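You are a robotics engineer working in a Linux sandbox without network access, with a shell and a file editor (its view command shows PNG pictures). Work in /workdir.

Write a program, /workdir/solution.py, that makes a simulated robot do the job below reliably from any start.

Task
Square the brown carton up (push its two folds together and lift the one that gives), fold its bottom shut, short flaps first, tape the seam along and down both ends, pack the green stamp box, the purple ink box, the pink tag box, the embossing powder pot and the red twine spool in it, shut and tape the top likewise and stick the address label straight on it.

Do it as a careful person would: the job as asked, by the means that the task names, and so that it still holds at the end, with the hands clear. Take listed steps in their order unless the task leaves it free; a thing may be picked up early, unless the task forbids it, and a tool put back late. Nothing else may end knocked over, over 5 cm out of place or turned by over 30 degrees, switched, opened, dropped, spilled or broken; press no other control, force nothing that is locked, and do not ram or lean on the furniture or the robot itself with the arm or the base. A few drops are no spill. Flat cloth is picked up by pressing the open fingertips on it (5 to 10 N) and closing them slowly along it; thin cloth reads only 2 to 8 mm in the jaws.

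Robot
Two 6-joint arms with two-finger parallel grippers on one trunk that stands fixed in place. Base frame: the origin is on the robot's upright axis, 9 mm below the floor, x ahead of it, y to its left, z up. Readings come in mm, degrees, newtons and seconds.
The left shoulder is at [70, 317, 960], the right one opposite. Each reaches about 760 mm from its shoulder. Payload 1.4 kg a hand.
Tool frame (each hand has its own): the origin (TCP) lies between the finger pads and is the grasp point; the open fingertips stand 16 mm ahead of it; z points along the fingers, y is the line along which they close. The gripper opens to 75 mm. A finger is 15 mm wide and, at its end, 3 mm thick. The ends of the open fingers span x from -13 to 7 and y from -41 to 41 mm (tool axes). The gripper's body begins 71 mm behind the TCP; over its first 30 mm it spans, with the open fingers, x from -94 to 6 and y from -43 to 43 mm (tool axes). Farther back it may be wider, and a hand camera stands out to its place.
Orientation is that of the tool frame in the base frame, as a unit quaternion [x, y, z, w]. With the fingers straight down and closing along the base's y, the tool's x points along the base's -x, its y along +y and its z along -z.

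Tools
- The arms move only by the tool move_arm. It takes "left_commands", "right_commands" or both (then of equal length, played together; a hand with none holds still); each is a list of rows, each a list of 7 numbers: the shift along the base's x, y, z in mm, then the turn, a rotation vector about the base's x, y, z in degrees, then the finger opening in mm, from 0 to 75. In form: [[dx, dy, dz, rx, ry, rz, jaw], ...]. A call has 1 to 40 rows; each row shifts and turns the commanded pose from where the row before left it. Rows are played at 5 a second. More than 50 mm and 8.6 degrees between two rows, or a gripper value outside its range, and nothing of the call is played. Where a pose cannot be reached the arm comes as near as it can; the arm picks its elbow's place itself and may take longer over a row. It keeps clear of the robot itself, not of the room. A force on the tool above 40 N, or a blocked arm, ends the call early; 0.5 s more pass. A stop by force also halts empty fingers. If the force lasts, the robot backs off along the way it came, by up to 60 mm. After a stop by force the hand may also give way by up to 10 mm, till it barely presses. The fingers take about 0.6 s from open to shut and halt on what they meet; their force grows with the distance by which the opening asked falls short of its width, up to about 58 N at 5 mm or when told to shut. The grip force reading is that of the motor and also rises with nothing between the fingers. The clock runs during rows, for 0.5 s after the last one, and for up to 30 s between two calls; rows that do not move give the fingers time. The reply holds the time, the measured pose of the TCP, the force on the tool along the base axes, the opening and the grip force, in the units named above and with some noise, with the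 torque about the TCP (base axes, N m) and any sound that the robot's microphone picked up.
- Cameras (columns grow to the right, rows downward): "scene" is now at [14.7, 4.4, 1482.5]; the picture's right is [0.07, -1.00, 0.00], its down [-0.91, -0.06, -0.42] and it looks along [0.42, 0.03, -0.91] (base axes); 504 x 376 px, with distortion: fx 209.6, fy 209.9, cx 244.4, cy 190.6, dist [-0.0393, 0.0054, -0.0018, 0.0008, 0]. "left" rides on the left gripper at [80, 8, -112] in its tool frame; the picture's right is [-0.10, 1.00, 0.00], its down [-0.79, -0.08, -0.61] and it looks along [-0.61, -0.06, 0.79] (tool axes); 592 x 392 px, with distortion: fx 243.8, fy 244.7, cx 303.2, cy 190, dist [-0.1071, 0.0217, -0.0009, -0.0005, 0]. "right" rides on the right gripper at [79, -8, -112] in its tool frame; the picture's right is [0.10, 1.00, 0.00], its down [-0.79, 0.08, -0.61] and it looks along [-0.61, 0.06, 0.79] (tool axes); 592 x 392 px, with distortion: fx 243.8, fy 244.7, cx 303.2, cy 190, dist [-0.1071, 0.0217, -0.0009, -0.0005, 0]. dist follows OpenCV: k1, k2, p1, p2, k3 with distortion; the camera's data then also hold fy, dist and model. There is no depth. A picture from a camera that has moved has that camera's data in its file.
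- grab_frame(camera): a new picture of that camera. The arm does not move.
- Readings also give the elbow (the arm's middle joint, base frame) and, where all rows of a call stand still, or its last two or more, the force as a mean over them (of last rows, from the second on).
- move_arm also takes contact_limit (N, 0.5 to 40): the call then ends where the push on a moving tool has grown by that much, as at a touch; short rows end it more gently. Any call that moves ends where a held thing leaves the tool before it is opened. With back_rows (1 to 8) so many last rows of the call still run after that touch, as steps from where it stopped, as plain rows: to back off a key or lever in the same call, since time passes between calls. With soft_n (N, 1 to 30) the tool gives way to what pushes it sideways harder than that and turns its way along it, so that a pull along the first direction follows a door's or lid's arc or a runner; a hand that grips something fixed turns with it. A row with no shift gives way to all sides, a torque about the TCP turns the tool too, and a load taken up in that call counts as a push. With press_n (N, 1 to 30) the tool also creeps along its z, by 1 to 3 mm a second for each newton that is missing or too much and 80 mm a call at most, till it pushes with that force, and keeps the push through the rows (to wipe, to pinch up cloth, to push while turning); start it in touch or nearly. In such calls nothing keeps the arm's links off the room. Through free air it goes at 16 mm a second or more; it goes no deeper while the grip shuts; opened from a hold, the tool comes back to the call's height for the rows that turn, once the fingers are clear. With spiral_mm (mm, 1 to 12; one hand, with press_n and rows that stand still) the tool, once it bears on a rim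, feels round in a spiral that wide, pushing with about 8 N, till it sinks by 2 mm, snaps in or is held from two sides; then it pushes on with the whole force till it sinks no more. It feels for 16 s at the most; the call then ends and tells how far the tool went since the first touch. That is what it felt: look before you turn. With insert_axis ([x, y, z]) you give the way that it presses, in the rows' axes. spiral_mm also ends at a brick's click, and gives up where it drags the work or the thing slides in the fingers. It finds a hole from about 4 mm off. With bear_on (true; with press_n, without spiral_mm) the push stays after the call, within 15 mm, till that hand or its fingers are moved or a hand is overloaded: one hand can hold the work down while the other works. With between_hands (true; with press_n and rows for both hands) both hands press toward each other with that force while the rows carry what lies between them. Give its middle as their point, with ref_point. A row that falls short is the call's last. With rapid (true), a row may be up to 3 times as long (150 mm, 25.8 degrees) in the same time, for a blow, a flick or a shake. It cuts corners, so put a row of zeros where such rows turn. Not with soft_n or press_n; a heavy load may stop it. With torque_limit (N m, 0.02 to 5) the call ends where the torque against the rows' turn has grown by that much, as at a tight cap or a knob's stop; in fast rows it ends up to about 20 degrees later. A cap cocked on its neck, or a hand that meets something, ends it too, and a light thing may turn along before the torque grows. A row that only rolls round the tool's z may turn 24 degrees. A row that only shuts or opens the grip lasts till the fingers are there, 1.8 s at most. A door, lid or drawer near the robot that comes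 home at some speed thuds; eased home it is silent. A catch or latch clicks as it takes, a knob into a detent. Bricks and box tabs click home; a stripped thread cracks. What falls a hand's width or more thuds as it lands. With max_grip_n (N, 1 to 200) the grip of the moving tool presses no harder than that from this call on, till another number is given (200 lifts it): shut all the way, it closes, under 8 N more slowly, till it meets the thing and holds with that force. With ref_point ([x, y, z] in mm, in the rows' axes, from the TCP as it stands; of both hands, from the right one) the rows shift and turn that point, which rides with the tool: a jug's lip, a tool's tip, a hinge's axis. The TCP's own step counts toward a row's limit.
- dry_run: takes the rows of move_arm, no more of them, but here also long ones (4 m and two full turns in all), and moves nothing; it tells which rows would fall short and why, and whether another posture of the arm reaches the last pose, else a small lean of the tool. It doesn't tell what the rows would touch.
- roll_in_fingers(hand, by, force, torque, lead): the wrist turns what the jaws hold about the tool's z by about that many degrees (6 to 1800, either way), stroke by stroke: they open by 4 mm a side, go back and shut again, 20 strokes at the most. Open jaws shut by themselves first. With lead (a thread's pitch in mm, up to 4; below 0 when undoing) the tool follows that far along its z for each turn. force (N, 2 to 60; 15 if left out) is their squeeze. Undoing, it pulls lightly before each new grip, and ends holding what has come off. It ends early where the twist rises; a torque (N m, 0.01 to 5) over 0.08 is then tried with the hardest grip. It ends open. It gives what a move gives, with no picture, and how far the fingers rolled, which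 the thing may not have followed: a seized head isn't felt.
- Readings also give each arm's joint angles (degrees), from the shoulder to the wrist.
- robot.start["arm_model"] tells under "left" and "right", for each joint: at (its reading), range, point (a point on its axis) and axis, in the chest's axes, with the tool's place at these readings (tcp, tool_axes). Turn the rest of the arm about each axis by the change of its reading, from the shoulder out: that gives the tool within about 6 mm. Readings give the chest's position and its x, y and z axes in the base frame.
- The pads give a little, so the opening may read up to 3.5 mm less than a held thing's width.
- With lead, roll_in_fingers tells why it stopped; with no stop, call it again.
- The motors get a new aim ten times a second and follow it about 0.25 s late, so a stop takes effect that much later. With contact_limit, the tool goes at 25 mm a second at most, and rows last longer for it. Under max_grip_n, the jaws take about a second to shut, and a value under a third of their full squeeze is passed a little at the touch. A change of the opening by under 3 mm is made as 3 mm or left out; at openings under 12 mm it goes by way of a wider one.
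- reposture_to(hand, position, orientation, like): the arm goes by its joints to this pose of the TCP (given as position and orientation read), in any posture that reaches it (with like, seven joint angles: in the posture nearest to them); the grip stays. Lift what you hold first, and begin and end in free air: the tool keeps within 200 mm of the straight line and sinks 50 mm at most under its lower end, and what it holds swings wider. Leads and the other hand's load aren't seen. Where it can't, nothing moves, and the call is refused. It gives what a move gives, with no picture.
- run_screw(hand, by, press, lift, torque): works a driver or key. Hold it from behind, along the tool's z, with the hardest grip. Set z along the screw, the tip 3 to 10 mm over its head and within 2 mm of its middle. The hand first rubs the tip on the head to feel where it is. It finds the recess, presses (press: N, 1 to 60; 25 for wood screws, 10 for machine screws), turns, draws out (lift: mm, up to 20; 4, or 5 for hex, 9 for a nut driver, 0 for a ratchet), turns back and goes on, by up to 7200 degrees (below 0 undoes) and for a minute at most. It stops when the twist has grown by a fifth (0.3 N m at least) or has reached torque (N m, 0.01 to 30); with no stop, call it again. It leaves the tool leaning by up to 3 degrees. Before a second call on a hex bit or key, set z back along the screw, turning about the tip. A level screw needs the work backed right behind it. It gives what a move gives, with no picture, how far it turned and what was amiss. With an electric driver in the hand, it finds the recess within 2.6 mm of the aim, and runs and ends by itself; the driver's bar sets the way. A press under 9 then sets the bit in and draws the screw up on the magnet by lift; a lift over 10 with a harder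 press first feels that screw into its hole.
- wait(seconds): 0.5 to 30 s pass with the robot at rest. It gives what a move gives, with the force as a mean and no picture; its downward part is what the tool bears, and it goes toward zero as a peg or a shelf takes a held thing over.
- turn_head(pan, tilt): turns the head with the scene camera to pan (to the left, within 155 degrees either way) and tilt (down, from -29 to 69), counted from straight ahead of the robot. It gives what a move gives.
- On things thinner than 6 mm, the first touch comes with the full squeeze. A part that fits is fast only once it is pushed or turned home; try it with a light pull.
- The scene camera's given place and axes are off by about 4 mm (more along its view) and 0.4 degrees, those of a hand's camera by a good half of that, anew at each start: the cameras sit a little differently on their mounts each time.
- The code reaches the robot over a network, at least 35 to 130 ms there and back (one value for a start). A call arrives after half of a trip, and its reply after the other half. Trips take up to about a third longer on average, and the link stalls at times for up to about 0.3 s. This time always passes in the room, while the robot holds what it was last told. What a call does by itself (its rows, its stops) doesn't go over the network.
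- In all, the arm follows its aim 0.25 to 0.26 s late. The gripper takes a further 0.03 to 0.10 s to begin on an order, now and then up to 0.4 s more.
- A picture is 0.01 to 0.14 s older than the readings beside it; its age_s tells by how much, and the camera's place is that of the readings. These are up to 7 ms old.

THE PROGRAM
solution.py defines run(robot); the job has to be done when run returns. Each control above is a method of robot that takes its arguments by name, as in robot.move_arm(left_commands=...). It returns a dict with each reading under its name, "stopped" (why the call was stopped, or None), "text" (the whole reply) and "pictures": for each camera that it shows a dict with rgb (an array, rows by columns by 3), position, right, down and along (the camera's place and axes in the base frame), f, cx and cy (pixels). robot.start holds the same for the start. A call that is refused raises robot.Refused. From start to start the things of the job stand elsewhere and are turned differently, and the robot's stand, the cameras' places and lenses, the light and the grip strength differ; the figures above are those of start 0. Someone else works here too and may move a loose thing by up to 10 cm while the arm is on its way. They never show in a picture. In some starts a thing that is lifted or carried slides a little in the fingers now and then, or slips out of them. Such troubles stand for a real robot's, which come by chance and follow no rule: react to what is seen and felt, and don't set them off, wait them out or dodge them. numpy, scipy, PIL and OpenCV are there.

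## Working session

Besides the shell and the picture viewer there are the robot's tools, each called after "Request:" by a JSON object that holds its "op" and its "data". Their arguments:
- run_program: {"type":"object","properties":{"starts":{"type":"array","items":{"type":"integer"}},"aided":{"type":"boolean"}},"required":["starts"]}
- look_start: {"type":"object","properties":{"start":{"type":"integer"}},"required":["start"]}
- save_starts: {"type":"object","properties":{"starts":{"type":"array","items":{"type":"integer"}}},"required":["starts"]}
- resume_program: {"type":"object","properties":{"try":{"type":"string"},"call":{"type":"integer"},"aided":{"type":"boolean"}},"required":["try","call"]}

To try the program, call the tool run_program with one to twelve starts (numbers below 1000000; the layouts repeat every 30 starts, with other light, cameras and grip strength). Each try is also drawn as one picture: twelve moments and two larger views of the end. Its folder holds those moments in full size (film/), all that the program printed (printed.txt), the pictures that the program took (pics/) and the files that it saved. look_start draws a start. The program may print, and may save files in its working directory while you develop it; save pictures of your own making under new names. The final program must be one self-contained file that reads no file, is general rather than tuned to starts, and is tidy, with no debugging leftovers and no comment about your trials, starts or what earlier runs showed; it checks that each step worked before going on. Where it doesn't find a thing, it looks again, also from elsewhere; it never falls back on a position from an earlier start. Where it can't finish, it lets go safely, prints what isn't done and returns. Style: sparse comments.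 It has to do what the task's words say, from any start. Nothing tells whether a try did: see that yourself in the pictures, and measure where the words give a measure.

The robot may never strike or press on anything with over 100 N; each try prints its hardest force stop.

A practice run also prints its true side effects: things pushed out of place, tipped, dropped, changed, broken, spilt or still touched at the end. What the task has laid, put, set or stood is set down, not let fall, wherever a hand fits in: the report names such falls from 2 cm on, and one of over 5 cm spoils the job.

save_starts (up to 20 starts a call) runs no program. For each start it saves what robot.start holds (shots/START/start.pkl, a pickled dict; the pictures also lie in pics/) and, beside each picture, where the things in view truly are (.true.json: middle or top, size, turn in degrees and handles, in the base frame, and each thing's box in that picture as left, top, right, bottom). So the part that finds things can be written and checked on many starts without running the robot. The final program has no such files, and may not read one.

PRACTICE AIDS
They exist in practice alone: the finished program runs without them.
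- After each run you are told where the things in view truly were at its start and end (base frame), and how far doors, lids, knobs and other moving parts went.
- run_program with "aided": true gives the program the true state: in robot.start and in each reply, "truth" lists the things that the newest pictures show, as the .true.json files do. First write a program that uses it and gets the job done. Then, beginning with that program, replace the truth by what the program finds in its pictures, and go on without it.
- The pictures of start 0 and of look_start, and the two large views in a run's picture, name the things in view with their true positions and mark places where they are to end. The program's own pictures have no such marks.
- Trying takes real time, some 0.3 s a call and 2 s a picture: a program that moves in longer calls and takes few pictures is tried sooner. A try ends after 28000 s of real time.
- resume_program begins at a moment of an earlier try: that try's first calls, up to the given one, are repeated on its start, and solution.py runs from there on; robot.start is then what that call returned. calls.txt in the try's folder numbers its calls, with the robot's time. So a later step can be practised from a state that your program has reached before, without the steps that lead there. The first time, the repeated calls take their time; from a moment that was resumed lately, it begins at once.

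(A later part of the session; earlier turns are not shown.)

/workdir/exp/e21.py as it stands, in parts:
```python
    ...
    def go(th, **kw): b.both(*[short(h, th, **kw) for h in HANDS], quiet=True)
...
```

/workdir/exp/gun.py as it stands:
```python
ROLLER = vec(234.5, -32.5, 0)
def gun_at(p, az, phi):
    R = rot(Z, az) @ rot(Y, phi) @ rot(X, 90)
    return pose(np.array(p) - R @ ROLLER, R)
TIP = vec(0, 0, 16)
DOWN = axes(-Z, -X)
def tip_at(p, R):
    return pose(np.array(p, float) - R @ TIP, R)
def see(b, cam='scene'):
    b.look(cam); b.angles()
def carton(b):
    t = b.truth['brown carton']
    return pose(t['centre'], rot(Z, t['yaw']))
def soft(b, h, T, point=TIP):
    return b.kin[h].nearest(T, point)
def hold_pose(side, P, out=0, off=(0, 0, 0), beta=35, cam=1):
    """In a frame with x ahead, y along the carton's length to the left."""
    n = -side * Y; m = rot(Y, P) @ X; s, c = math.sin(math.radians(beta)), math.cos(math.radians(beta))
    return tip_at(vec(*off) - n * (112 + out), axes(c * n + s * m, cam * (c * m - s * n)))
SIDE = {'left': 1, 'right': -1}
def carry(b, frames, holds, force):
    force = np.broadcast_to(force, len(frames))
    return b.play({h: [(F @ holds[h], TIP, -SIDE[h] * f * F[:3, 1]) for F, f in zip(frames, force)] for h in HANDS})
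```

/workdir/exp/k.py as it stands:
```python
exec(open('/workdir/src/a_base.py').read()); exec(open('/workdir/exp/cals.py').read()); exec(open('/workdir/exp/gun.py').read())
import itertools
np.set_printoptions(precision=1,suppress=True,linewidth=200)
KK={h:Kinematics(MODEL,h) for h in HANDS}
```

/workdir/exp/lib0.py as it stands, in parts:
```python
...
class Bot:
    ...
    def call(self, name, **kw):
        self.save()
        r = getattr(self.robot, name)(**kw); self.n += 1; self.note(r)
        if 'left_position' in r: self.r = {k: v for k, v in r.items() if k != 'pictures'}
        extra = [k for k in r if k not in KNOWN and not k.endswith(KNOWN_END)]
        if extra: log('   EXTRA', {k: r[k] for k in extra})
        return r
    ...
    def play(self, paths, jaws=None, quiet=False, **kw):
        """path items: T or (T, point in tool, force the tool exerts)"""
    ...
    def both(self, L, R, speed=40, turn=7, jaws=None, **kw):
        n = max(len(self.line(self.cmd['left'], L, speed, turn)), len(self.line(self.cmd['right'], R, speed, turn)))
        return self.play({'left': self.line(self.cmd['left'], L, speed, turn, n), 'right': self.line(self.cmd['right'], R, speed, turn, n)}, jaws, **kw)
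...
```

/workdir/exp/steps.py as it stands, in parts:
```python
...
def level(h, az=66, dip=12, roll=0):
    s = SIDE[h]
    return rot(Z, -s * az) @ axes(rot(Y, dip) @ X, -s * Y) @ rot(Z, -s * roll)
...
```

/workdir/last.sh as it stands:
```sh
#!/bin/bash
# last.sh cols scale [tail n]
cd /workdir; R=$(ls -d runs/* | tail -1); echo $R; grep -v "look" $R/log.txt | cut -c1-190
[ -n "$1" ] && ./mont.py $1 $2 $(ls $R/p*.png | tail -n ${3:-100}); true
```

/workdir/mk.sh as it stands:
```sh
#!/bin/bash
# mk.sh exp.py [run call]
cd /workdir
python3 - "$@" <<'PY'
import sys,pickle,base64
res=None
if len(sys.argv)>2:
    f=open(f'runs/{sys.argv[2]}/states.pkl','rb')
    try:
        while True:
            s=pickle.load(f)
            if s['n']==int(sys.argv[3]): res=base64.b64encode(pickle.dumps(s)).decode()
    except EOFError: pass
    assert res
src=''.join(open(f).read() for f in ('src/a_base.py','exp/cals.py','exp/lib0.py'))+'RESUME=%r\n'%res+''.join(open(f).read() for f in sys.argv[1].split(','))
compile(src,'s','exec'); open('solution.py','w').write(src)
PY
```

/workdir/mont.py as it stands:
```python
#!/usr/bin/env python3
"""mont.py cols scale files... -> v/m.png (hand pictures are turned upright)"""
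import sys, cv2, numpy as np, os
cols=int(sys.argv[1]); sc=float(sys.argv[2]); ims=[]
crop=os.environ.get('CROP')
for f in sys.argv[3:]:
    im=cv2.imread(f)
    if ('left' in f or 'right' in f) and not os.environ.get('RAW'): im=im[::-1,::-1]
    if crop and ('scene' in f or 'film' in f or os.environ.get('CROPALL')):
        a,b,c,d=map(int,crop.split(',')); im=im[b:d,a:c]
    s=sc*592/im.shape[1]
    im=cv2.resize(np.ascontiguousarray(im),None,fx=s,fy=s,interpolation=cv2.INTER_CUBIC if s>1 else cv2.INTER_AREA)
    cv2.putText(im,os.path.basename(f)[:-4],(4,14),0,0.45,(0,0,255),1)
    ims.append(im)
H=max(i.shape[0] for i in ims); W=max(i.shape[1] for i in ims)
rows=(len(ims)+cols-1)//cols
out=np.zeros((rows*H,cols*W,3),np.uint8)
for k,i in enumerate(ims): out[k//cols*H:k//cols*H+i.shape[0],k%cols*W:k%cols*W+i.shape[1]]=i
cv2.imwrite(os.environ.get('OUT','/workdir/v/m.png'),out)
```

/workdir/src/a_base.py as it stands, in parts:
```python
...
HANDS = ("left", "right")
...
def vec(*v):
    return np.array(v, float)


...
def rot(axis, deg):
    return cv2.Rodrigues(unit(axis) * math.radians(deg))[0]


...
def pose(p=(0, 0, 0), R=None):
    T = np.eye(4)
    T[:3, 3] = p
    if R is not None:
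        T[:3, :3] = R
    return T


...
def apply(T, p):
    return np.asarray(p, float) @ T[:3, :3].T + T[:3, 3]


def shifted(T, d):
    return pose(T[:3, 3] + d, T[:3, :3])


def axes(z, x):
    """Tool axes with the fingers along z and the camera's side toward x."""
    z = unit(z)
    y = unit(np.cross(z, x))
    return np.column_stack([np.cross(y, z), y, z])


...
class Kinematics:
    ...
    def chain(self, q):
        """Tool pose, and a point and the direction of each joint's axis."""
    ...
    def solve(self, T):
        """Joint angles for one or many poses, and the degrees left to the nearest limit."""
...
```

View /workdir/v/m.png

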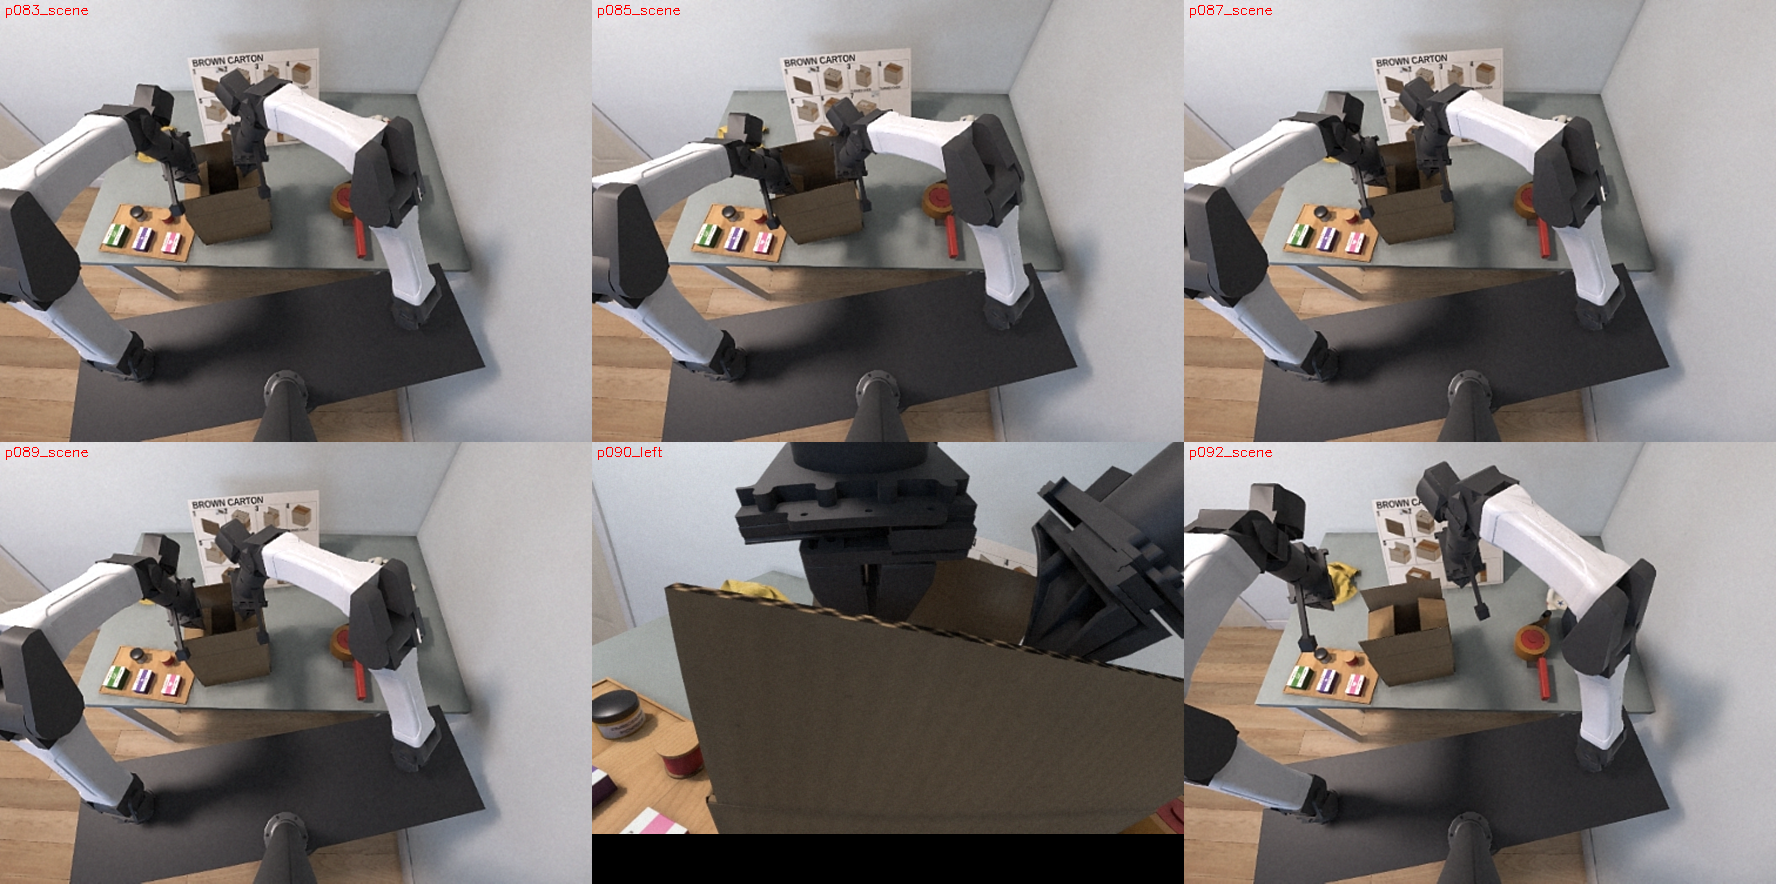

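```bash
cd /workdir && cat > exp/e22.py <<'E'
def run(robot):
    b = Bot(robot, 9)
    A = pose((452, 72, 916), rot(Z, 2))
    def short(h, th, r=55, off=0, lean=10):
        s = SIDE[h]; t = math.radians(th); o = 4 + off
        p = vec(0, s * (104 - r * math.sin(t) + o * math.cos(t)), -3 + r * math.cos(t) + o * math.sin(t))
        return soft(b, h, A @ tip_at(p, rot(X, -s * lean) @ rot(Y, -12) @ DOWN))
    def arc(f, a0, a1): b.play({h: [f(h, a) for a in np.linspace(a0, a1, 2 + int(abs(a1 - a0) / 12))] for h in HANDS}, quiet=a1 < a0)
    b.both(*[short(h, 50) for h in HANDS], quiet=True); see(b)
    for w in (0.5, 3, 10, 20):
        arc(short, 50, 140); b.call('wait', seconds=w); see(b); arc(short, 140, 50); see(b)
    def long(h, th, r=55, off=0, f=0):
        s = SIDE[h]; t = math.radians(th); o = 5 + off
        p = vec(s * (76 - r * math.sin(t) + o * math.cos(t)), s * 3, r * math.cos(t) + o * math.sin(t))
        T = soft(b, h, A @ tip_at(p, rot(X, -s * 38) @ rot(Y, np.interp(th, (0, 90), (5, 0) if s > 0 else (-45, -25))) @ DOWN))
        return (T, TIP, -f * A[:3, :3] @ vec(s * math.cos(t), 0, math.sin(t))) if f else T
    b.both(*[soft(b, h, shifted(long(h, 0, r=100, off=20), SIDE[h] * 60 * Y)) for h in HANDS], quiet=True); see(b)
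    b.both(*[long(h, 0, off=20) for h in HANDS], speed=15); see(b)
    b.both(*[long(h, 0) for h in HANDS], speed=8, quiet=True)
    for a0, a1 in ((0, 30), (30, 60), (60, 90)):
        arc(lambda h, a: long(h, a, f=min(6, .1 + a / 5)), a0, a1); see(b)
    for w in (3, 10, 20, 0):
        arc(lambda h, a: long(h, a, f=max(.1, a / 8 - 5)), 90, 20); see(b)
        if w: arc(lambda h, a: long(h, a, f=max(.1, a / 8 - 5)), 20, 90); b.call('wait', seconds=w); see(b)
E
./mk.sh exp/gun.py,exp/steps.py,exp/e22.py 028_start9 92 && OMP_NUM_THREADS=1 python3 fake.py 9 2>&1| tail -5
```

```text
(no output)
```

Request:
{"op": "resume_program", "data": {"try": "028_start9", "call": 92, "aided": true}}

```text
start 9: the program ran to its end; ended at 246 s after 50 calls; force stops 0; side effects: carton back bottom is still touched; carton front bottom is still touched; picture: runs/029_start9/film.png
truly, at the start (base frame, mm): brown carton middle [471.0, 29.0, 742.0], turned -91.0 degrees; green stamp box middle [448.0, 426.0, 762.0], turned -21.0 degrees; brown carton inside top [426.0, 30.0, 819.0], turned -91.0 degrees; purple ink box middle [417.0, 344.0, 760.0], turned -21.0 degrees; pink tag box middle [385.0, 259.0, 758.0], turned -21.0 degrees; embossing powder pot middle [510.0, 358.0, 766.0], turned -21.0 degrees; red twine spool middle [476.0, 269.0, 767.0], turned -21.0 degrees; address label middle [432.0, -468.0, 816.0], turned -102.0 degrees; red tape gun middle [393.0, -287.0, 770.0], turned -11.0 degrees; label feeder middle [458.0, -474.0, 778.0], turned -102.0 degrees; brown carton right bottom flap middle [382.0, -150.0, 745.0], turned to -0.0 degrees (shut 90.0, open 0.0); brown carton back bottom flap middle [379.0, -119.0, 752.0], turned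 to 0.0 degrees (shut 90.0, open 0.0); order goods board middle [449.0, 327.0, 746.0], turned -21.0 degrees; brown carton back wall middle [468.0, -121.0, 752.0], turned to 178.0 degrees (shut 90.0, open 0.0); brown carton back top flap middle [556.0, -123.0, 752.0], turned to 0.0 degrees (shut 90.0, open 0.0)
truly, at the end (base frame, mm): brown carton middle [386.0, 50.0, 867.0], turned -80.0 degrees; green stamp box middle [436.0, 447.0, 762.0], turned -17.0 degrees; purple ink box middle [410.0, 363.0, 760.0], turned -17.0 degrees; pink tag box middle [384.0, 277.0, 758.0], turned -17.0 degrees; embossing powder pot middle [502.0, 383.0, 766.0], turned -17.0 degrees; red twine spool middle [474.0, 292.0, 767.0], turned -17.0 degrees; brown carton front bottom flap middle [390.0, 51.0, 956.0], turned to 5.2 degrees (shut 90.0, open 0.0); brown carton back bottom flap middle [534.0, 72.0, 955.0], turned to 6.2 degrees (shut 90.0, open 0.0); brown carton left bottom flap middle [450.0, 131.0, 924.0], turned to 74.5 degrees (shut 90.0, open 0.0); brown carton back wall middle [538.0, 73.0, 867.0], turned to 91.0 degrees (shut 90.0, open 0.0); brown carton right bottom flap middle [475.0, -8.0, 924.0], turned to 73.7 degrees (shut 90.0, open 0.0); brown carton left wall middle [445.0, 167.0, 867.0], turned to 89.0 degrees (shut 90.0, open 0.0); brown carton right wall middle [480.0, -44.0, 867.0], turned to 89.0 degrees (shut 90.0, open 0.0); brown carton front top flap middle [387.0, 50.0, 778.0], turned to 1.2 degrees (shut 90.0, open 0.0); brown carton left top flap middle [444.0, 166.0, 782.0], turned to 1.3 degrees (shut 90.0, open 0.0); brown carton right top flap middle [480.0, -45.0, 782.0], turned to -1.5 degrees (shut 90.0, open 0.0)
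truly, parts that move: brown carton right bottom flap turns from 90 (shut) to 0 (open) degrees: -0 at the start, -0 to 136 on the way, 73.7 at the end; brown carton back bottom flap turns from 90 (shut) to 0 (open) degrees: 0 at the start, -2.1 to 12.1 on the way, 6.2 at the end; brown carton back wall turns from 90 (shut) to 0 (open) degrees: 178 at the start, 89.9 to 178 on the way, 91 at the end; brown carton back top flap turns from 90 (shut) to 0 (open) degrees: 0 at the start, 0 to 18.9 on the way, 8 at the end; brown carton left wall turns from 90 (shut) to 0 (open) degrees: 86.5 at the start, 86.1 to 90.1 on the way, 89 at the end; brown carton right wall turns from 90 (shut) to 0 (open) degrees: 86.5 at the start, 86.1 to 90.1 on the way, 89 at the end; brown carton left bottom flap turns from 90 (shut) to 0 (open) degrees: -0 at the start, -0 to 124 on the way, 74.5 at the end; brown carton right top flap turns from 90 (shut) to 0 (open) degrees: -0 at the start, -1.5 to -0 on the way, -1.5 at the end
```

```bash
cd /workdir && ./last.sh; R=runs/029_start9; ./mont.py 3 1 $(ls $R/p*.png | sed -n '11,15p;21p')
```

```text
runs/029_start9
       BB=-1 BW=92 FB=1 LB=75 LW=87 RB=70 RT=0 RW=87 ([376.0, 78.0, 867.0], -88.0, 90)
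95 t133 l [469 125 917] err [22.7 -14.9 28.5] [-2.4 -6.7 -0.9] F [2 -4 8] push [-0.4 -0.6 -7.1] w 0.0 
95 t133 r [459 9 900] err [7.4 5.7 10.8] [1.8 -1.8 -0.1] F [8 8 3] push [-0.1 -0 -2.2] w 0.0 
       BB=-1 BW=90 FB=1 LB=103 LW=89 RB=123 RT=0 RW=89 ([388.0, 72.0, 869.0], -88.0, 91)
       BB=-1 BW=92 FB=1 LB=74 LW=87 RB=70 RT=0 RW=87 ([378.0, 75.0, 867.0], -86.0, 90)
100 t139 l [466 125 919] err [20 -15.1 29.7] [-2.6 -6.3 -0.9] F [2 -2 9] push [0.1 -0.8 -8.1] w 0.0 
100 t139 r [456 10 896] err [4.8 6 7 ] [1.5 -0.9 -0.1] F [3 3 4] push [0.2 -0.4 -1.5] w 0.0 
       BB=-1 BW=90 FB=0 LB=101 LW=89 RB=124 RT=0 RW=89 ([389.0, 70.0, 867.0], -86.0, 90)
       BB=-1 BW=92 FB=0 LB=66 LT=0 LW=87 RB=70 RW=87 ([382.0, 73.0, 867.0], -86.0, 90)
105 t148 l [468 126 917] err [21.2 -14.5 28.4] [-2.4 -6.8 -1 ] F [4 -4 9] push [-0.4 -0.7 -7.6] w 0.0 
105 t148 r [455 11 897] err [3.9 7 7.9] [1.4 -0.9 -0 ] F [8 8 3] push [0.4 -0.2 -1.8] w 0.0 
       BB=-1 BW=90 FB=0 LB=103 LW=89 RB=124 RT=0 RW=89 ([392.0, 68.0, 868.0], -86.0, 91)
       BB=-1 BW=92 FB=0 LB=66 LT=0 LW=87 RB=70 RW=87 ([384.0, 70.0, 867.0], -84.0, 90)
110 t163 l [450 131 900] err [3.3 -9.1 11.3] [-1.4 -1.1 -0.4] F [6 -5 4] push [0.9 0.2 -3.7] w 0.0 
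110 t163 r [452 11 895] err [1.2 7 5.8] [1.4 -0.6 0 ] F [4 4 3] push [0.3 -0.5 -1.2] w 0.0 
       BB=-2 BW=92 FB=0 LB=123 LW=87 RB=125 RT=0 RW=87 ([385.0, 70.0, 867.0], -84.0, 90)
       BB=-1 BW=92 FB=0 LB=78 LW=87 RB=71 RT=0 RW=87 ([385.0, 70.0, 867.0], -85.0, 90)
       BB=-1 BT=1 BW=92 FB=0 FT=0 LB=78 LW=87 RB=71 RW=87 ([385.0, 70.0, 867.0], -85.0, 90)
117 t190 l [551 88 985] err [1.6 -1.3 2.7] [-0.2 -0.3 -0.1] F [-14 2 -5] push [0.7 -0.4 -0.2] w 0.0 
117 t190 r [339 56 980] err [-0.9 -2.1 0.4] [-0.2 -0 0.2] F [-1 -2 -0] push [1.4 1.4 -1.1] w 0.0 
       BB=-1 BT=1 BW=92 FB=0 FT=0 LB=78 LW=87 RB=71 RW=87 ([385.0, 70.0, 867.0], -85.0, 90)
120 t193 l [523 98 972] err [18.4 11.1 -6.8] [1.9 -3.4 1.1] F [17 -1 2] push [-6.8 -2.2 -2.4] w 0.0 
120 t193 r [367 49 948] err [-22.8 -10.3 -27.7] [-4.2 5.1 1.6] F [-13 -4 1] push [7.4 1 -1.5] w 0.0 
       BB=9 BW=89 FB=7 FT=0 LB=74 LT=0 LW=90 RB=71 RT=0 RW=90 ([382.0, 59.0, 867.0], -80.0, 90)
122 t194 l [536 103 963] err [52.8 17.5 2.9] [2.5 -12.5 2.8] F [16 2 7] push [-9.4 -3 -6 ] w 0.0 
122 t194 r [385 43 947] err [-28.5 -16.1 -11.8] [-5.3 5 1.2] F [-17 -8 9] push [8.6 9 -9.9] w 0.0 
       BB=8 BW=90 FB=9 FT=-1 LB=74 LT=1 LW=89 RB=71 RT=0 RW=89 ([399.0, 53.0, 867.0], -74.0, 90)
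124 t196 l [556 112 961] err [83.2 26.4 27.6] [2.2 -20.4 5.9] F [17 3 11] push [-9.1 -4.9 -10.5] w 0.0 
124 t196 r [398 48 947] err [-26.2 -10.7 14.7] [-2.9 2.7 1.2] F [-18 -11 16] push [6.4 13.1 -15.2] w 0.0 
       BB=8 BW=90 FB=9 FT=-11 LB=74 LT=2 LW=89 RB=72 RT=0 RW=89 ([417.0, 57.0, 866.0], -72.0, 91)
       BB=5 BW=90 FB=4 FT=0 LB=74 LT=1 LW=89 RB=71 RT=0 RW=89 ([389.0, 54.0, 867.0], -79.0, 90)
128 t200 l [555 100 967] err [82.9 14 33.6] [0.2 -21.2 4.3] F [8 5 11] push [-9.1 -2.6 -10.7] w 0.0 
128 t200 r [392 61 960] err [-32.9 2.2 27.4] [0.9 2.8 4.2] F [-15 -9 18] push [7.9 12 -16.4] w 0.0 
       BB=8 BW=90 FB=10 FT=-10 LB=74 LT=1 LW=89 RB=72 RT=0 RW=89 ([412.0, 55.0, 866.0], -79.0, 91)
       BB=5 BT=7 BW=91 FB=5 FT=1 LB=74 LT=1 LW=88 RB=72 RT=0 RW=88 ([392.0, 50.0, 867.0], -78.0, 88)
133 t208 l [548 100 969] err [75.9 14.8 35.7] [0 -20.4 4.2] F [7 2 11] push [-8.4 -3.4 -11.8] w 0.0 
133 t208 r [386 61 961] err [-39.1 1.8 28.6] [1.1 4.4 4.4] F [-16 -8 20] push [8.8 12.9 -17.2] w 0.0 
       BB=10 BW=90 FB=11 FT=-6 LB=76 LT=2 LW=89 RB=74 RT=0 RW=89 ([406.0, 54.0, 867.0], -79.0, 91)
       BB=5 BT=7 BW=91 FB=5 FT=0 LB=74 LT=1 LW=89 RB=72 RT=0 RW=89 ([391.0, 51.0, 867.0], -80.0, 88)
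138 t223 l [552 102 969] err [79 16.9 35.7] [0.3 -20.5 4.6] F [6 3 11] push [-8.2 -3.9 -11.9] w 0.0 
138 t223 r [391 61 960] err [-33.8 1.7 27.6] [1.2 3.4 3.9] F [-15 -8 19] push [7.9 11.8 -16.4] w 0.0 
       BB=12 BW=90 FB=12 FT=-6 LB=77 LT=2 LW=89 RB=76 RT=-1 RW=89 ([410.0, 52.0, 867.0], -77.0, 91)
       BB=6 BT=8 BW=91 FB=5 FT=1 LB=74 LT=1 LW=89 RB=73 RT=-1 RW=89 ([386.0, 50.0, 867.0], -80.0, 90)
```

View /workdir/v/m.png

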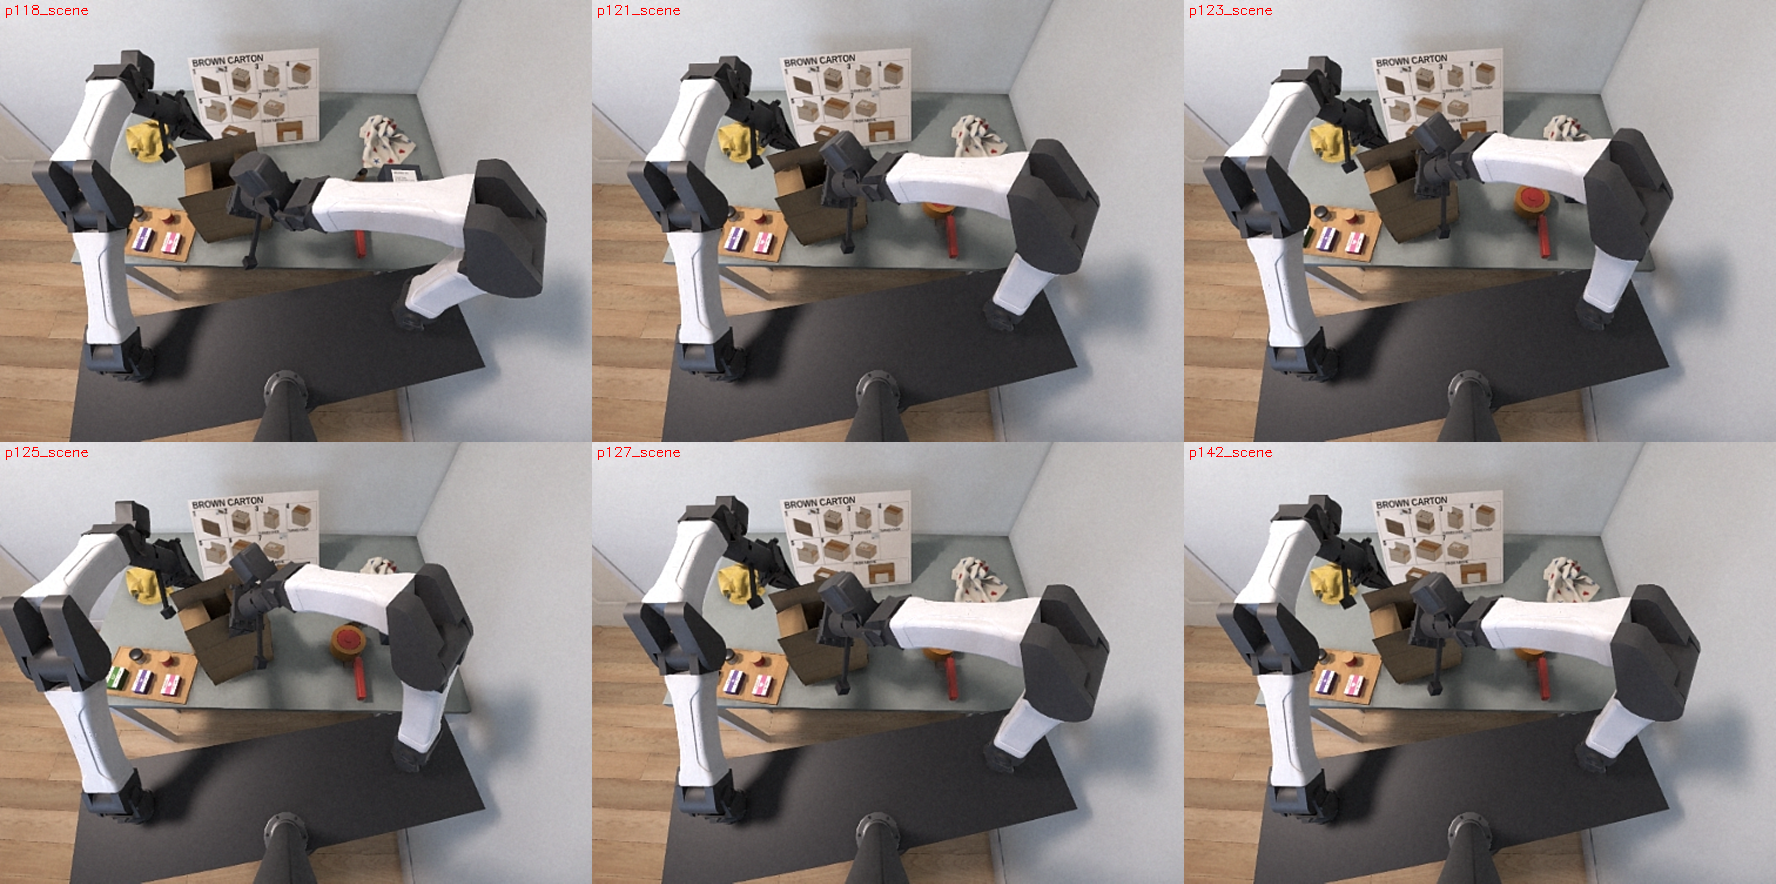

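```bash
cd /workdir
cat > exp/e23.py <<'E'
def run(robot):
    b = Bot(robot, 9)
    A = pose((452, 73, 916), rot(Z, 2))
    def hold(z): return soft(b, 'left', A @ tip_at((-28, 0, z), rot(Y, -18) @ DOWN))
    def edge(s, th, up=0, f=0):
        t = math.radians(th); r = np.interp(th, (0, 50, 90), (76, 76, 70))
        T = soft(b, 'right', A @ tip_at((s * (76 - r * math.sin(t)), -105, r * math.cos(t) + 9 + up), level('right', 70)) @ pose((0, 0, 22)))
        return (T, TIP - 22 * Z, -f * Z) if f else T
    b.both(hold(110), shifted(edge(1, 0, 30), -60 * Y), jaws={'left': 75}, quiet=True); see(b, 'left')
    b.both(hold(-15), edge(1, 0, 15), speed=12); see(b); see(b, 'right')
    for s in (1, -1):
        b.play({'right': [edge(s, 0, 7), edge(s, 0, 0), edge(s, 0, 0, 3), edge(s, 0, 0, 7)]}); see(b, 'right')
        for a in (20, 45, 70, 90):
            b.play({'right': [edge(s, t, 0, np.interp(t, (0, 15, 40, 70, 90), (7, 10, 10, 6, 6))) for t in np.linspace(a - 20, a, 5)]}); see(b, 'right')
        b.play({'right': [edge(s, t, 4) for t in np.linspace(90, 30, 8)] + [edge(s, 20, 30)]}, quiet=True); see(b)
        if s > 0:
            b.go('left', hold(110), shifted(hold(130), 150 * Y), speed=15); see(b)
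            b.go('right', edge(-1, 0, 30), edge(-1, 0, 15), speed=20); see(b, 'right')
    b.go('right', shifted(edge(-1, 20, 30), -100 * Y)); see(b)
E
./mk.sh exp/gun.py,exp/steps.py,exp/e23.py 028_start9 92 && OMP_NUM_THREADS=1 python3 fake.py 9 2>&1| tail -5
```

```text
(no output)
```

Request:
{"op": "resume_program", "data": {"try": "028_start9", "call": 92, "aided": true}}

```text
start 9: the program ran to its end; ended at 164 s after 35 calls; force stops 0; side effects: none; picture: runs/030_start9/film.png
truly, at the start (base frame, mm): brown carton middle [471.0, 29.0, 742.0], turned -91.0 degrees; green stamp box middle [448.0, 426.0, 762.0], turned -21.0 degrees; brown carton inside top [426.0, 30.0, 819.0], turned -91.0 degrees; purple ink box middle [417.0, 344.0, 760.0], turned -21.0 degrees; pink tag box middle [385.0, 259.0, 758.0], turned -21.0 degrees; embossing powder pot middle [510.0, 358.0, 766.0], turned -21.0 degrees; red twine spool middle [476.0, 269.0, 767.0], turned -21.0 degrees; address label middle [432.0, -468.0, 816.0], turned -102.0 degrees; red tape gun middle [393.0, -287.0, 770.0], turned -11.0 degrees; label feeder middle [458.0, -474.0, 778.0], turned -102.0 degrees; brown carton right bottom flap middle [382.0, -150.0, 745.0], turned to -0.0 degrees (shut 90.0, open 0.0); brown carton back bottom flap middle [379.0, -119.0, 752.0], turned to 0.0 degrees (shut 90.0, open 0.0); order goods board middle [449.0, 327.0, 746.0], turned -21.0 degrees; brown carton back wall middle [468.0, -121.0, 752.0], turned to 178.0 degrees (shut 90.0, open 0.0); brown carton back top flap middle [556.0, -123.0, 752.0], turned to 0.0 degrees (shut 90.0, open 0.0)
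truly, at the end (base frame, mm): brown carton middle [379.0, 80.0, 867.0], turned -88.0 degrees; green stamp box middle [438.0, 444.0, 762.0], turned -17.0 degrees; brown carton inside top [456.0, 82.0, 912.0], turned -88.0 degrees; purple ink box middle [412.0, 360.0, 760.0], turned -17.0 degrees; pink tag box middle [386.0, 274.0, 758.0], turned -17.0 degrees; embossing powder pot middle [504.0, 380.0, 766.0], turned -17.0 degrees; red twine spool middle [476.0, 289.0, 767.0], turned -17.0 degrees; address label middle [432.0, -468.0, 816.0], turned -102.0 degrees; brown carton left bottom flap middle [453.0, 150.0, 917.0], turned to 84.9 degrees (shut 90.0, open 0.0); brown carton right bottom flap middle [459.0, 12.0, 916.0], turned to 87.0 degrees (shut 90.0, open 0.0); brown carton front bottom flap middle [394.0, 80.0, 953.0], turned to 22.6 degrees (shut 90.0, open 0.0); brown carton right wall middle [459.0, -26.0, 867.0], turned to 89.0 degrees (shut 90.0, open 0.0); brown carton left wall middle [453.0, 188.0, 867.0], turned to 89.0 degrees (shut 90.0, open 0.0); brown carton back bottom flap middle [508.0, 81.0, 947.0], turned to 40.1 degrees (shut 90.0, open 0.0); brown carton right top flap middle [459.0, -26.0, 782.0], turned to -0.0 degrees (shut 90.0, open 0.0); brown carton back wall middle [533.0, 82.0, 867.0], turned to 91.0 degrees (shut 90.0, open 0.0)
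truly, parts that move: brown carton right bottom flap turns from 90 (shut) to 0 (open) degrees: -0 at the start, -0 to 94.5 on the way, 87 at the end; brown carton back bottom flap turns from 90 (shut) to 0 (open) degrees: 0 at the start, -1.4 to 90.4 on the way, 40.1 at the end; brown carton back wall turns from 90 (shut) to 0 (open) degrees: 178 at the start, 90.2 to 178 on the way, 91 at the end; brown carton back top flap turns from 90 (shut) to 0 (open) degrees: 0 at the start, -0.3 to 1.5 on the way, 0.4 at the end; brown carton left bottom flap turns from 90 (shut) to 0 (open) degrees: 75.4 at the start, 75.4 to 95 on the way, 84.9 at the end; brown carton front bottom flap turns from 90 (shut) to 0 (open) degrees: 1 at the start, 0.9 to 36.1 on the way, 22.6 at the end; brown carton right wall turns from 90 (shut) to 0 (open) degrees: 87.6 at the start, 87.6 to 89.8 on the way, 89 at the end; brown carton left wall turns from 90 (shut) to 0 (open) degrees: 87.6 at the start, 87.6 to 89.7 on the way, 89 at the end
```

```bash
cd /workdir && ./last.sh 5 0.6 20
```

```text
runs/030_start9
       BB=-1 BW=92 FB=1 FT=0 LB=75 LW=87 RB=70 RT=0 RW=87 ([376.0, 78.0, 867.0], -88.0, 90)
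95 t135 l [421 71 926] err [2.2 -0.4 10.2] [-0.4 -0.8 -0.3] F [1 0 4] push [1.1 -0.5 -3.8] w 74.9 
95 t135 r [532 -25 1015] err [-1.4 -1.2 0.4] [0 0.1 0.2] F [-3 -1 -1] push [0.5 1.1 0.2] w 0.0 
       BB=-1 BT=1 BW=92 FB=1 FT=0 LB=94 LW=87 RB=94 RW=87 ([376.0, 78.0, 867.0], -88.0, 90)
       BB=-1 BT=1 BW=92 FB=1 FT=0 LB=94 LW=87 RB=94 RW=87 ([376.0, 78.0, 867.0], -88.0, 90)
98 t137 r [534 -25 993] err [0.1 -1.8 -6.6] [-0.5 0.7 -0.2] F [4 0 7] push [-0.1 0.5 -5.7] w 0.0 
       BB=-1 BT=1 BW=92 FB=1 FT=0 LB=94 LW=87 RB=94 RW=87 ([376.0, 78.0, 867.0], -88.0, 90)
100 t138 r [512 -26 991] err [4.8 -1.2 -4.2] [-0.6 -0.1 -1.2] F [4 2 9] push [-1.1 -0.5 -8.8] w 0.0 
       BB=13 BT=0 BW=92 FB=1 FT=1 LB=94 LW=88 RB=94 RW=88 ([374.0, 78.0, 867.0], -88.0, 90)
102 t140 r [479 -27 975] err [-0.6 -1.6 -2.6] [-0.2 0.8 -0.3] F [0 1 9] push [-0.1 0.7 -8.4] w 0.0 
       BB=41 BT=0 BW=92 FB=1 FT=2 LB=94 LW=88 RB=94 RW=88 ([374.0, 78.0, 867.0], -88.0, 90)
104 t142 r [459 -27 944] err [-5.8 -1.1 -4.6] [-0.2 2.3 0.9] F [-1 -2 6] push [1.5 1.8 -4.2] w 0.0 
       BB=70 BW=92 FB=1 FT=0 LB=95 LW=87 RB=94 RT=0 RW=87 ([376.0, 78.0, 867.0], -88.0, 90)
106 t143 r [458 -27 919] err [-5.9 -0.5 -5 ] [-0.3 2.2 0.9] F [-1 -2 6] push [1.3 1.4 -4.3] w 0.0 
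       BB=90 BW=92 FB=1 FT=0 LB=94 LW=87 RB=94 RT=0 RW=87 ([376.0, 78.0, 867.0], -88.0, 90)
       BB=45 BT=1 BW=92 FB=1 FT=0 LB=94 LW=87 RB=94 RW=87 ([377.0, 78.0, 867.0], -88.0, 90)
110 t150 l [418 221 1059] err [0.2 -1.6 -2 ] [0.3 0.5 0.1] F [-3 -1 -2] push [-0.1 -0.2 0.8] w 74.9 
       BB=43 BT=1 BW=92 FB=1 LB=84 LW=87 RB=88 RT=0 RW=87 ([377.0, 78.0, 867.0], -88.0, 90)
112 t153 r [383 -30 1018] err [1.5 -0.7 3.1] [-0.1 -0.4 0.2] F [1 -0 2] push [0.5 1.4 0.6] w 0.0 
       BB=43 BW=92 FB=1 FT=0 LB=84 LW=87 RB=88 RT=0 RW=87 ([377.0, 78.0, 867.0], -88.0, 90)
114 t154 r [382 -31 995] err [0.3 -1.7 -4.6] [-0.7 1.2 -0.4] F [-2 -1 6] push [0.1 1 -5.1] w 0.0 
       BB=43 BW=92 FB=0 FT=0 LB=84 LW=87 RB=88 RT=0 RW=87 ([377.0, 78.0, 867.0], -88.0, 90)
116 t156 r [398 -29 992] err [-9 -1.1 -3.5] [0.1 2.2 1.5] F [-5 -3 10] push [1.7 2.1 -8.8] w 0.0 
       BB=42 BW=91 FB=10 FT=-1 LB=84 LW=88 RB=88 RT=0 RW=88 ([379.0, 78.0, 867.0], -88.0, 90)
118 t157 r [428 -28 978] err [-7.1 -1.2 0.2] [0.6 1.7 1.8] F [-3 -1 9] push [2 2.6 -9 ] w 0.0 
       BB=40 BW=90 FB=36 FT=-1 LB=85 LW=89 RB=86 RT=0 RW=89 ([380.0, 79.0, 867.0], -89.0, 90)
120 t159 r [445 -32 921] err [-5.2 -5.2 -27.9] [-2.2 5.4 -1.1] F [-4 -0 3] push [0 0.9 -1.4] w 0.0 
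       BB=40 BT=0 BW=90 FB=22 FT=0 LB=85 RB=86 RT=0 RW=89 ([378.0, 78.0, 867.0], -89.0, 90)
122 t161 r [448 -28 915] err [-3.5 -1.9 -8.6] [-1 1.5 -0.1] F [-4 -1 6] push [0.2 0.8 -3.8] w 0.0 
       BB=40 BT=0 BW=91 FB=22 FT=0 LB=84 RB=91 RT=0 RW=89 ([379.0, 80.0, 867.0], -88.0, 90)
       BB=40 BW=91 FB=22 LB=84 LW=89 RB=87 RT=0 RW=89 ([379.0, 80.0, 867.0], -88.0, 90)
126 t164 r [409 -131 1022] err [1.3 -2.6 -2.9] [-0.1 0.4 -0.1] F [-4 2 -1] push [0.8 2.2 0.5] w 0.0 
       BB=40 BW=91 FB=22 LB=84 LW=89 RB=87 RT=0 RW=89 ([379.0, 80.0, 867.0], -88.0, 90)
```

View /workdir/v/m.png

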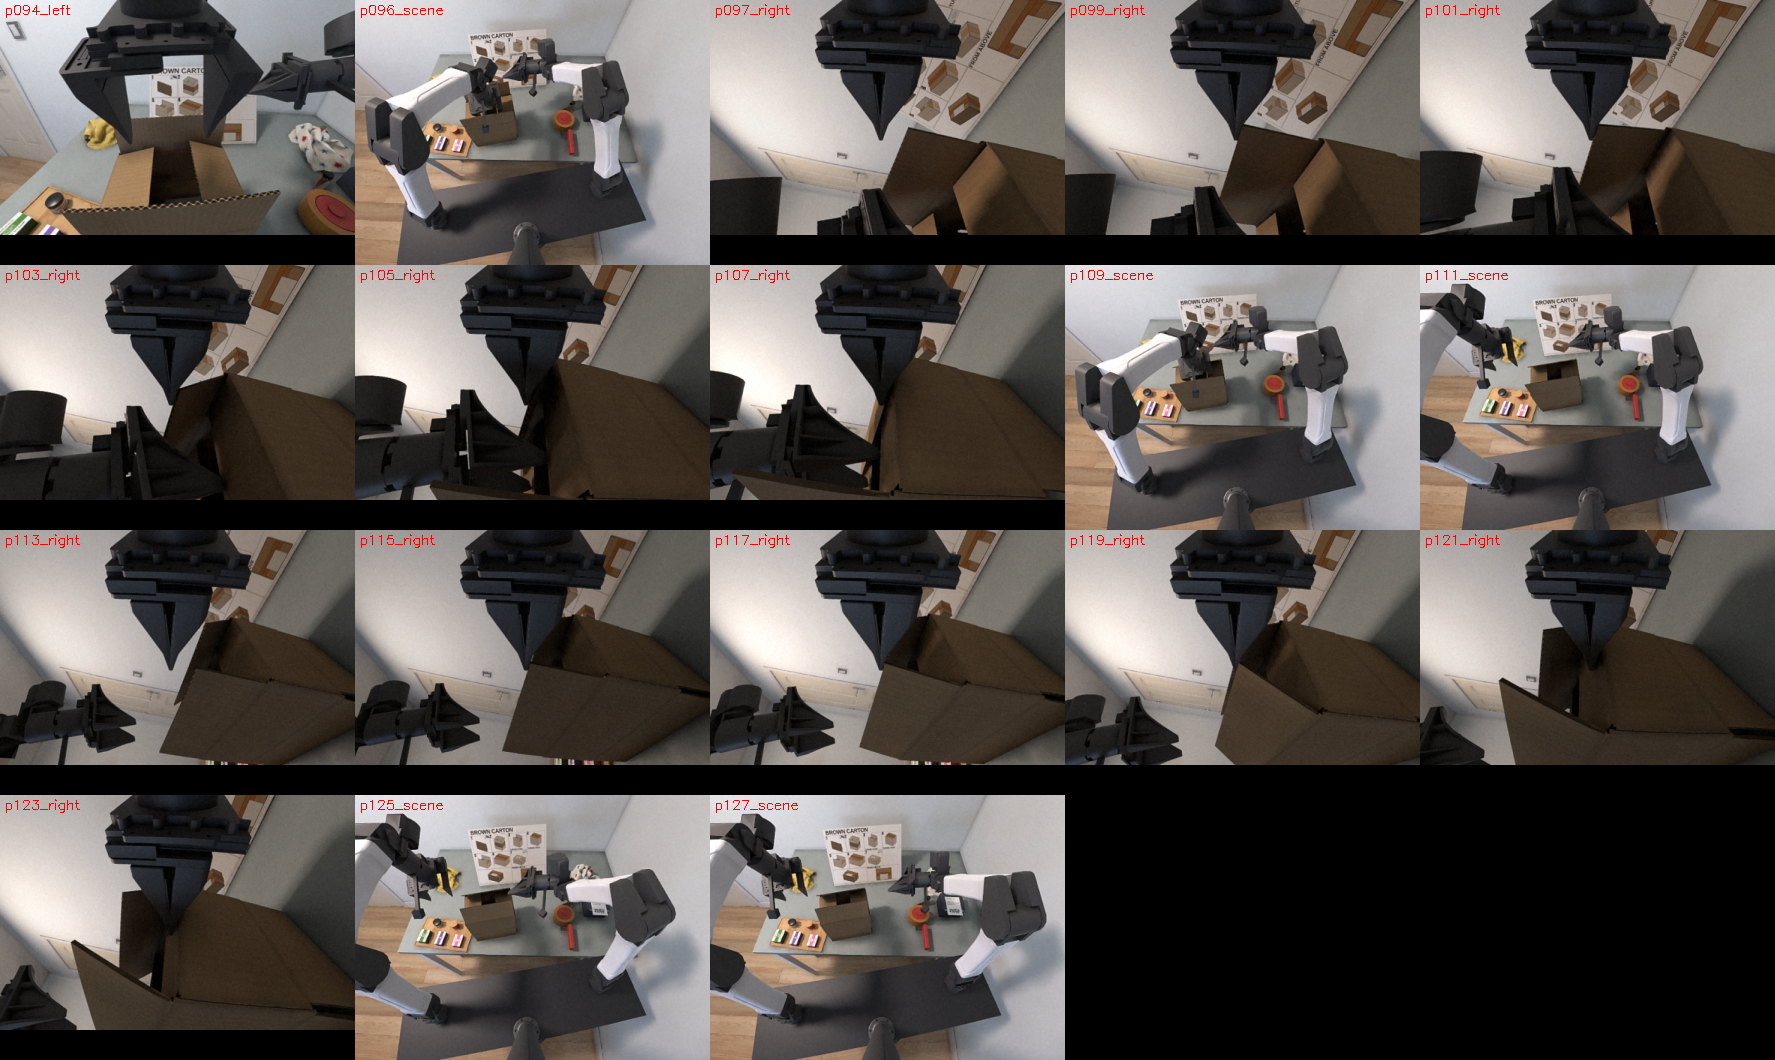

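```bash
cd /workdir
cat >> exp/k.py <<'E'
HANDPTS=np.array([[0,0,8,9],[-6,0,-10,16],[-14,0,-35,27],[-22,0,-62,36],[-15,15,-86,30],[-15,-15,-86,30],[-45,15,-86,30],[-45,-15,-86,30],[-72,15,-86,28],[-72,-15,-86,28],[-44,0,-125,33],[-44,0,-166,38],[20,0,-112,9],[45,0,-112,9],[85,0,-120,24]],float)
def body(h,T):
    K=KK[h]; q,m=K.solve(T); T2,p,d=K.chain(q)
    W=apply(T2,K.centre); S=[]
    for a,b,r,n in((p[1],p[2],42,6),(p[2],p[3],40,6),(p[3],W,38,3)):
        S+=[np.r_[a+(b-a)*s,r] for s in np.linspace(0,1,n)]
    S.append(np.r_[W+d[4]*55*np.sign((p[4]-W)@d[4]),35])
    return np.vstack([S,np.c_[apply(T2,HANDPTS[:,:3]),HANDPTS[:,3]]]),m,q
GUNPTS=np.array([[x,0,0,18] for x in(-45,-15,15,45)]+[[129+30*math.cos(a),26+30*math.sin(a),0,32] for a in np.arange(6)*1.047]+[[190,-15,0,30],[222,-15,0,29]],float)
FIXED=np.array([[0,0,z,30] for z in range(900,1500,50)]+[[130,y,870,22] for y in range(-400,401,40)],float)
def gap(A,B): return (np.linalg.norm(A[:,None,:3]-B[None,:,:3],axis=-1)-A[:,None,3]-B[None,:,3]).min()
E
cat > /tmp/s.py <<'E'
exec(open('/workdir/exp/k.py').read())
zt=740
def path(c,az,H):
    d=rot(Z,az)@X
    return [gun_at(c+d*s+Z*z,az,phi) for s,z,phi in((120,-55,86),(120,12,86),(70,12,75),(0,12,60),(-120,12,40),(-120,-55,40),(-120,-55,55))]
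for x0,y0 in((430,-80),(430,0),(450,100),(470,200),(500,50)):
  res=[]
  for az,p,gx in itertools.product((90,105,120,135,150),(0,15,30,45),(-10,30)):
    H=pose((gx,0,0),rot(Y,-(180-p))@DOWN); mm=99; cl={}
    for rim in(178,104):
        c=vec(x0,y0,zt+rim); Gs=path(c,az,H); B=[body('right',G@H) for G in Gs]
        mm=min(mm,min(b[1] for b in B))
        if mm<3: break
        S=[np.vstack([b[0],np.c_[apply(G,GUNPTS[:,:3]),GUNPTS[:,3]]]) for b,G in zip(B,Gs)]
        d=rot(Z,az)@X; n=rot(Z,az-90)@X
        for ha in(-60,-75,-90,-105):
            R=rot(Z,ha)@axes(rot(Y,30)@X,-Y)
            a,m1,_=body('left',tip_at(c+d*10,R)); b,m2,_=body('left',tip_at(c+d*50+n*50,R))
            g=min(min(gap(a,s) for s in S[:3]),min(gap(b,s) for s in S[2:]))
            o=cl.get(ha,(99,99)); cl[ha]=(min(o[0],g),min(o[1],m1,m2))
    if mm>=3:
        for ha,(g,m) in cl.items(): res.append((min(mm,m,g+8),az,p,gx,ha,round(mm),round(m),round(g)))
  print(x0,y0)
  for gx in(-10,30):
    for r in sorted([r for r in res if r[3]==gx],reverse=True)[:4]: print('  az,p,gx,ha',r[1:5],'margins',r[5:])
E
OMP_NUM_THREADS=1 python3 /tmp/s.py
```

```text
430 -80
  az,p,gx,ha (135, 0, -10, -105) margins (26, 28, 3)
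  az,p,gx,ha (135, 15, -10, -105) margins (7, 28, 3)
  az,p,gx,ha (150, 0, -10, -90) margins (5, 34, 3)
  az,p,gx,ha (150, 0, -10, -105) margins (5, 29, 31)
  az,p,gx,ha (150, 0, 30, -105) margins (15, 29, 31)
  az,p,gx,ha (150, 0, 30, -90) margins (15, 34, 3)
  az,p,gx,ha (135, 15, 30, -105) margins (21, 28, 3)
  az,p,gx,ha (135, 0, 30, -105) margins (21, 28, 3)
430 0
  az,p,gx,ha (135, 15, -10, -105) margins (20, 15, 3)
  az,p,gx,ha (135, 0, -10, -105) margins (38, 15, 3)
  az,p,gx,ha (150, 0, -10, -90) margins (8, 30, 3)
  az,p,gx,ha (150, 0, -10, -105) margins (8, 21, 31)
  az,p,gx,ha (150, 0, 30, -105) margins (27, 21, 31)
  az,p,gx,ha (150, 0, 30, -90) margins (27, 30, 3)
  az,p,gx,ha (135, 15, 30, -105) margins (29, 15, 3)
  az,p,gx,ha (135, 0, 30, -105) margins (29, 15, 3)
450 100
  az,p,gx,ha (135, 15, -10, -105) margins (12, -13, -10)
  az,p,gx,ha (135, 0, -10, -105) margins (41, -13, -10)
  az,p,gx,ha (135, 15, -10, -60) margins (12, 36, -23)
  az,p,gx,ha (135, 0, -10, -60) margins (41, 36, -23)
  az,p,gx,ha (150, 0, 30, -90) margins (11, 25, 3)
  az,p,gx,ha (150, 0, 30, -105) margins (11, -6, 15)
  az,p,gx,ha (135, 15, 30, -105) margins (31, -13, -10)
  az,p,gx,ha (135, 0, 30, -105) margins (34, -13, -10)
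470 200
  az,p,gx,ha (135, 0, -10, -60) margins (14, 30, -27)
  az,p,gx,ha (135, 0, -10, -90) margins (14, -11, -31)
  az,p,gx,ha (135, 0, -10, -75) margins (14, 23, -38)
  az,p,gx,ha (135, 0, -10, -105) margins (14, -38, -60)
  az,p,gx,ha (135, 0, 30, -60) margins (26, 30, -27)
  az,p,gx,ha (135, 0, 30, -90) margins (26, -11, -31)
  az,p,gx,ha (135, 0, 30, -75) margins (26, 23, -38)
  az,p,gx,ha (135, 0, 30, -105) margins (26, -38, -60)
500 50
  az,p,gx,ha (135, 0, -10, -60) margins (18, 41, -23)
  az,p,gx,ha (135, 0, -10, -105) margins (18, -19, -21)
  az,p,gx,ha (135, 0, -10, -90) margins (18, 25, -31)
  az,p,gx,ha (120, 15, -10, -75) margins (18, 32, -33)
  az,p,gx,ha (135, 0, 30, -60) margins (35, 41, -23)
  az,p,gx,ha (135, 0, 30, -105) margins (35, -19, -21)
  az,p,gx,ha (135, 0, 30, -90) margins (35, 25, -31)
  az,p,gx,ha (120, 15, 30, -75) margins (34, 32, -33)
```

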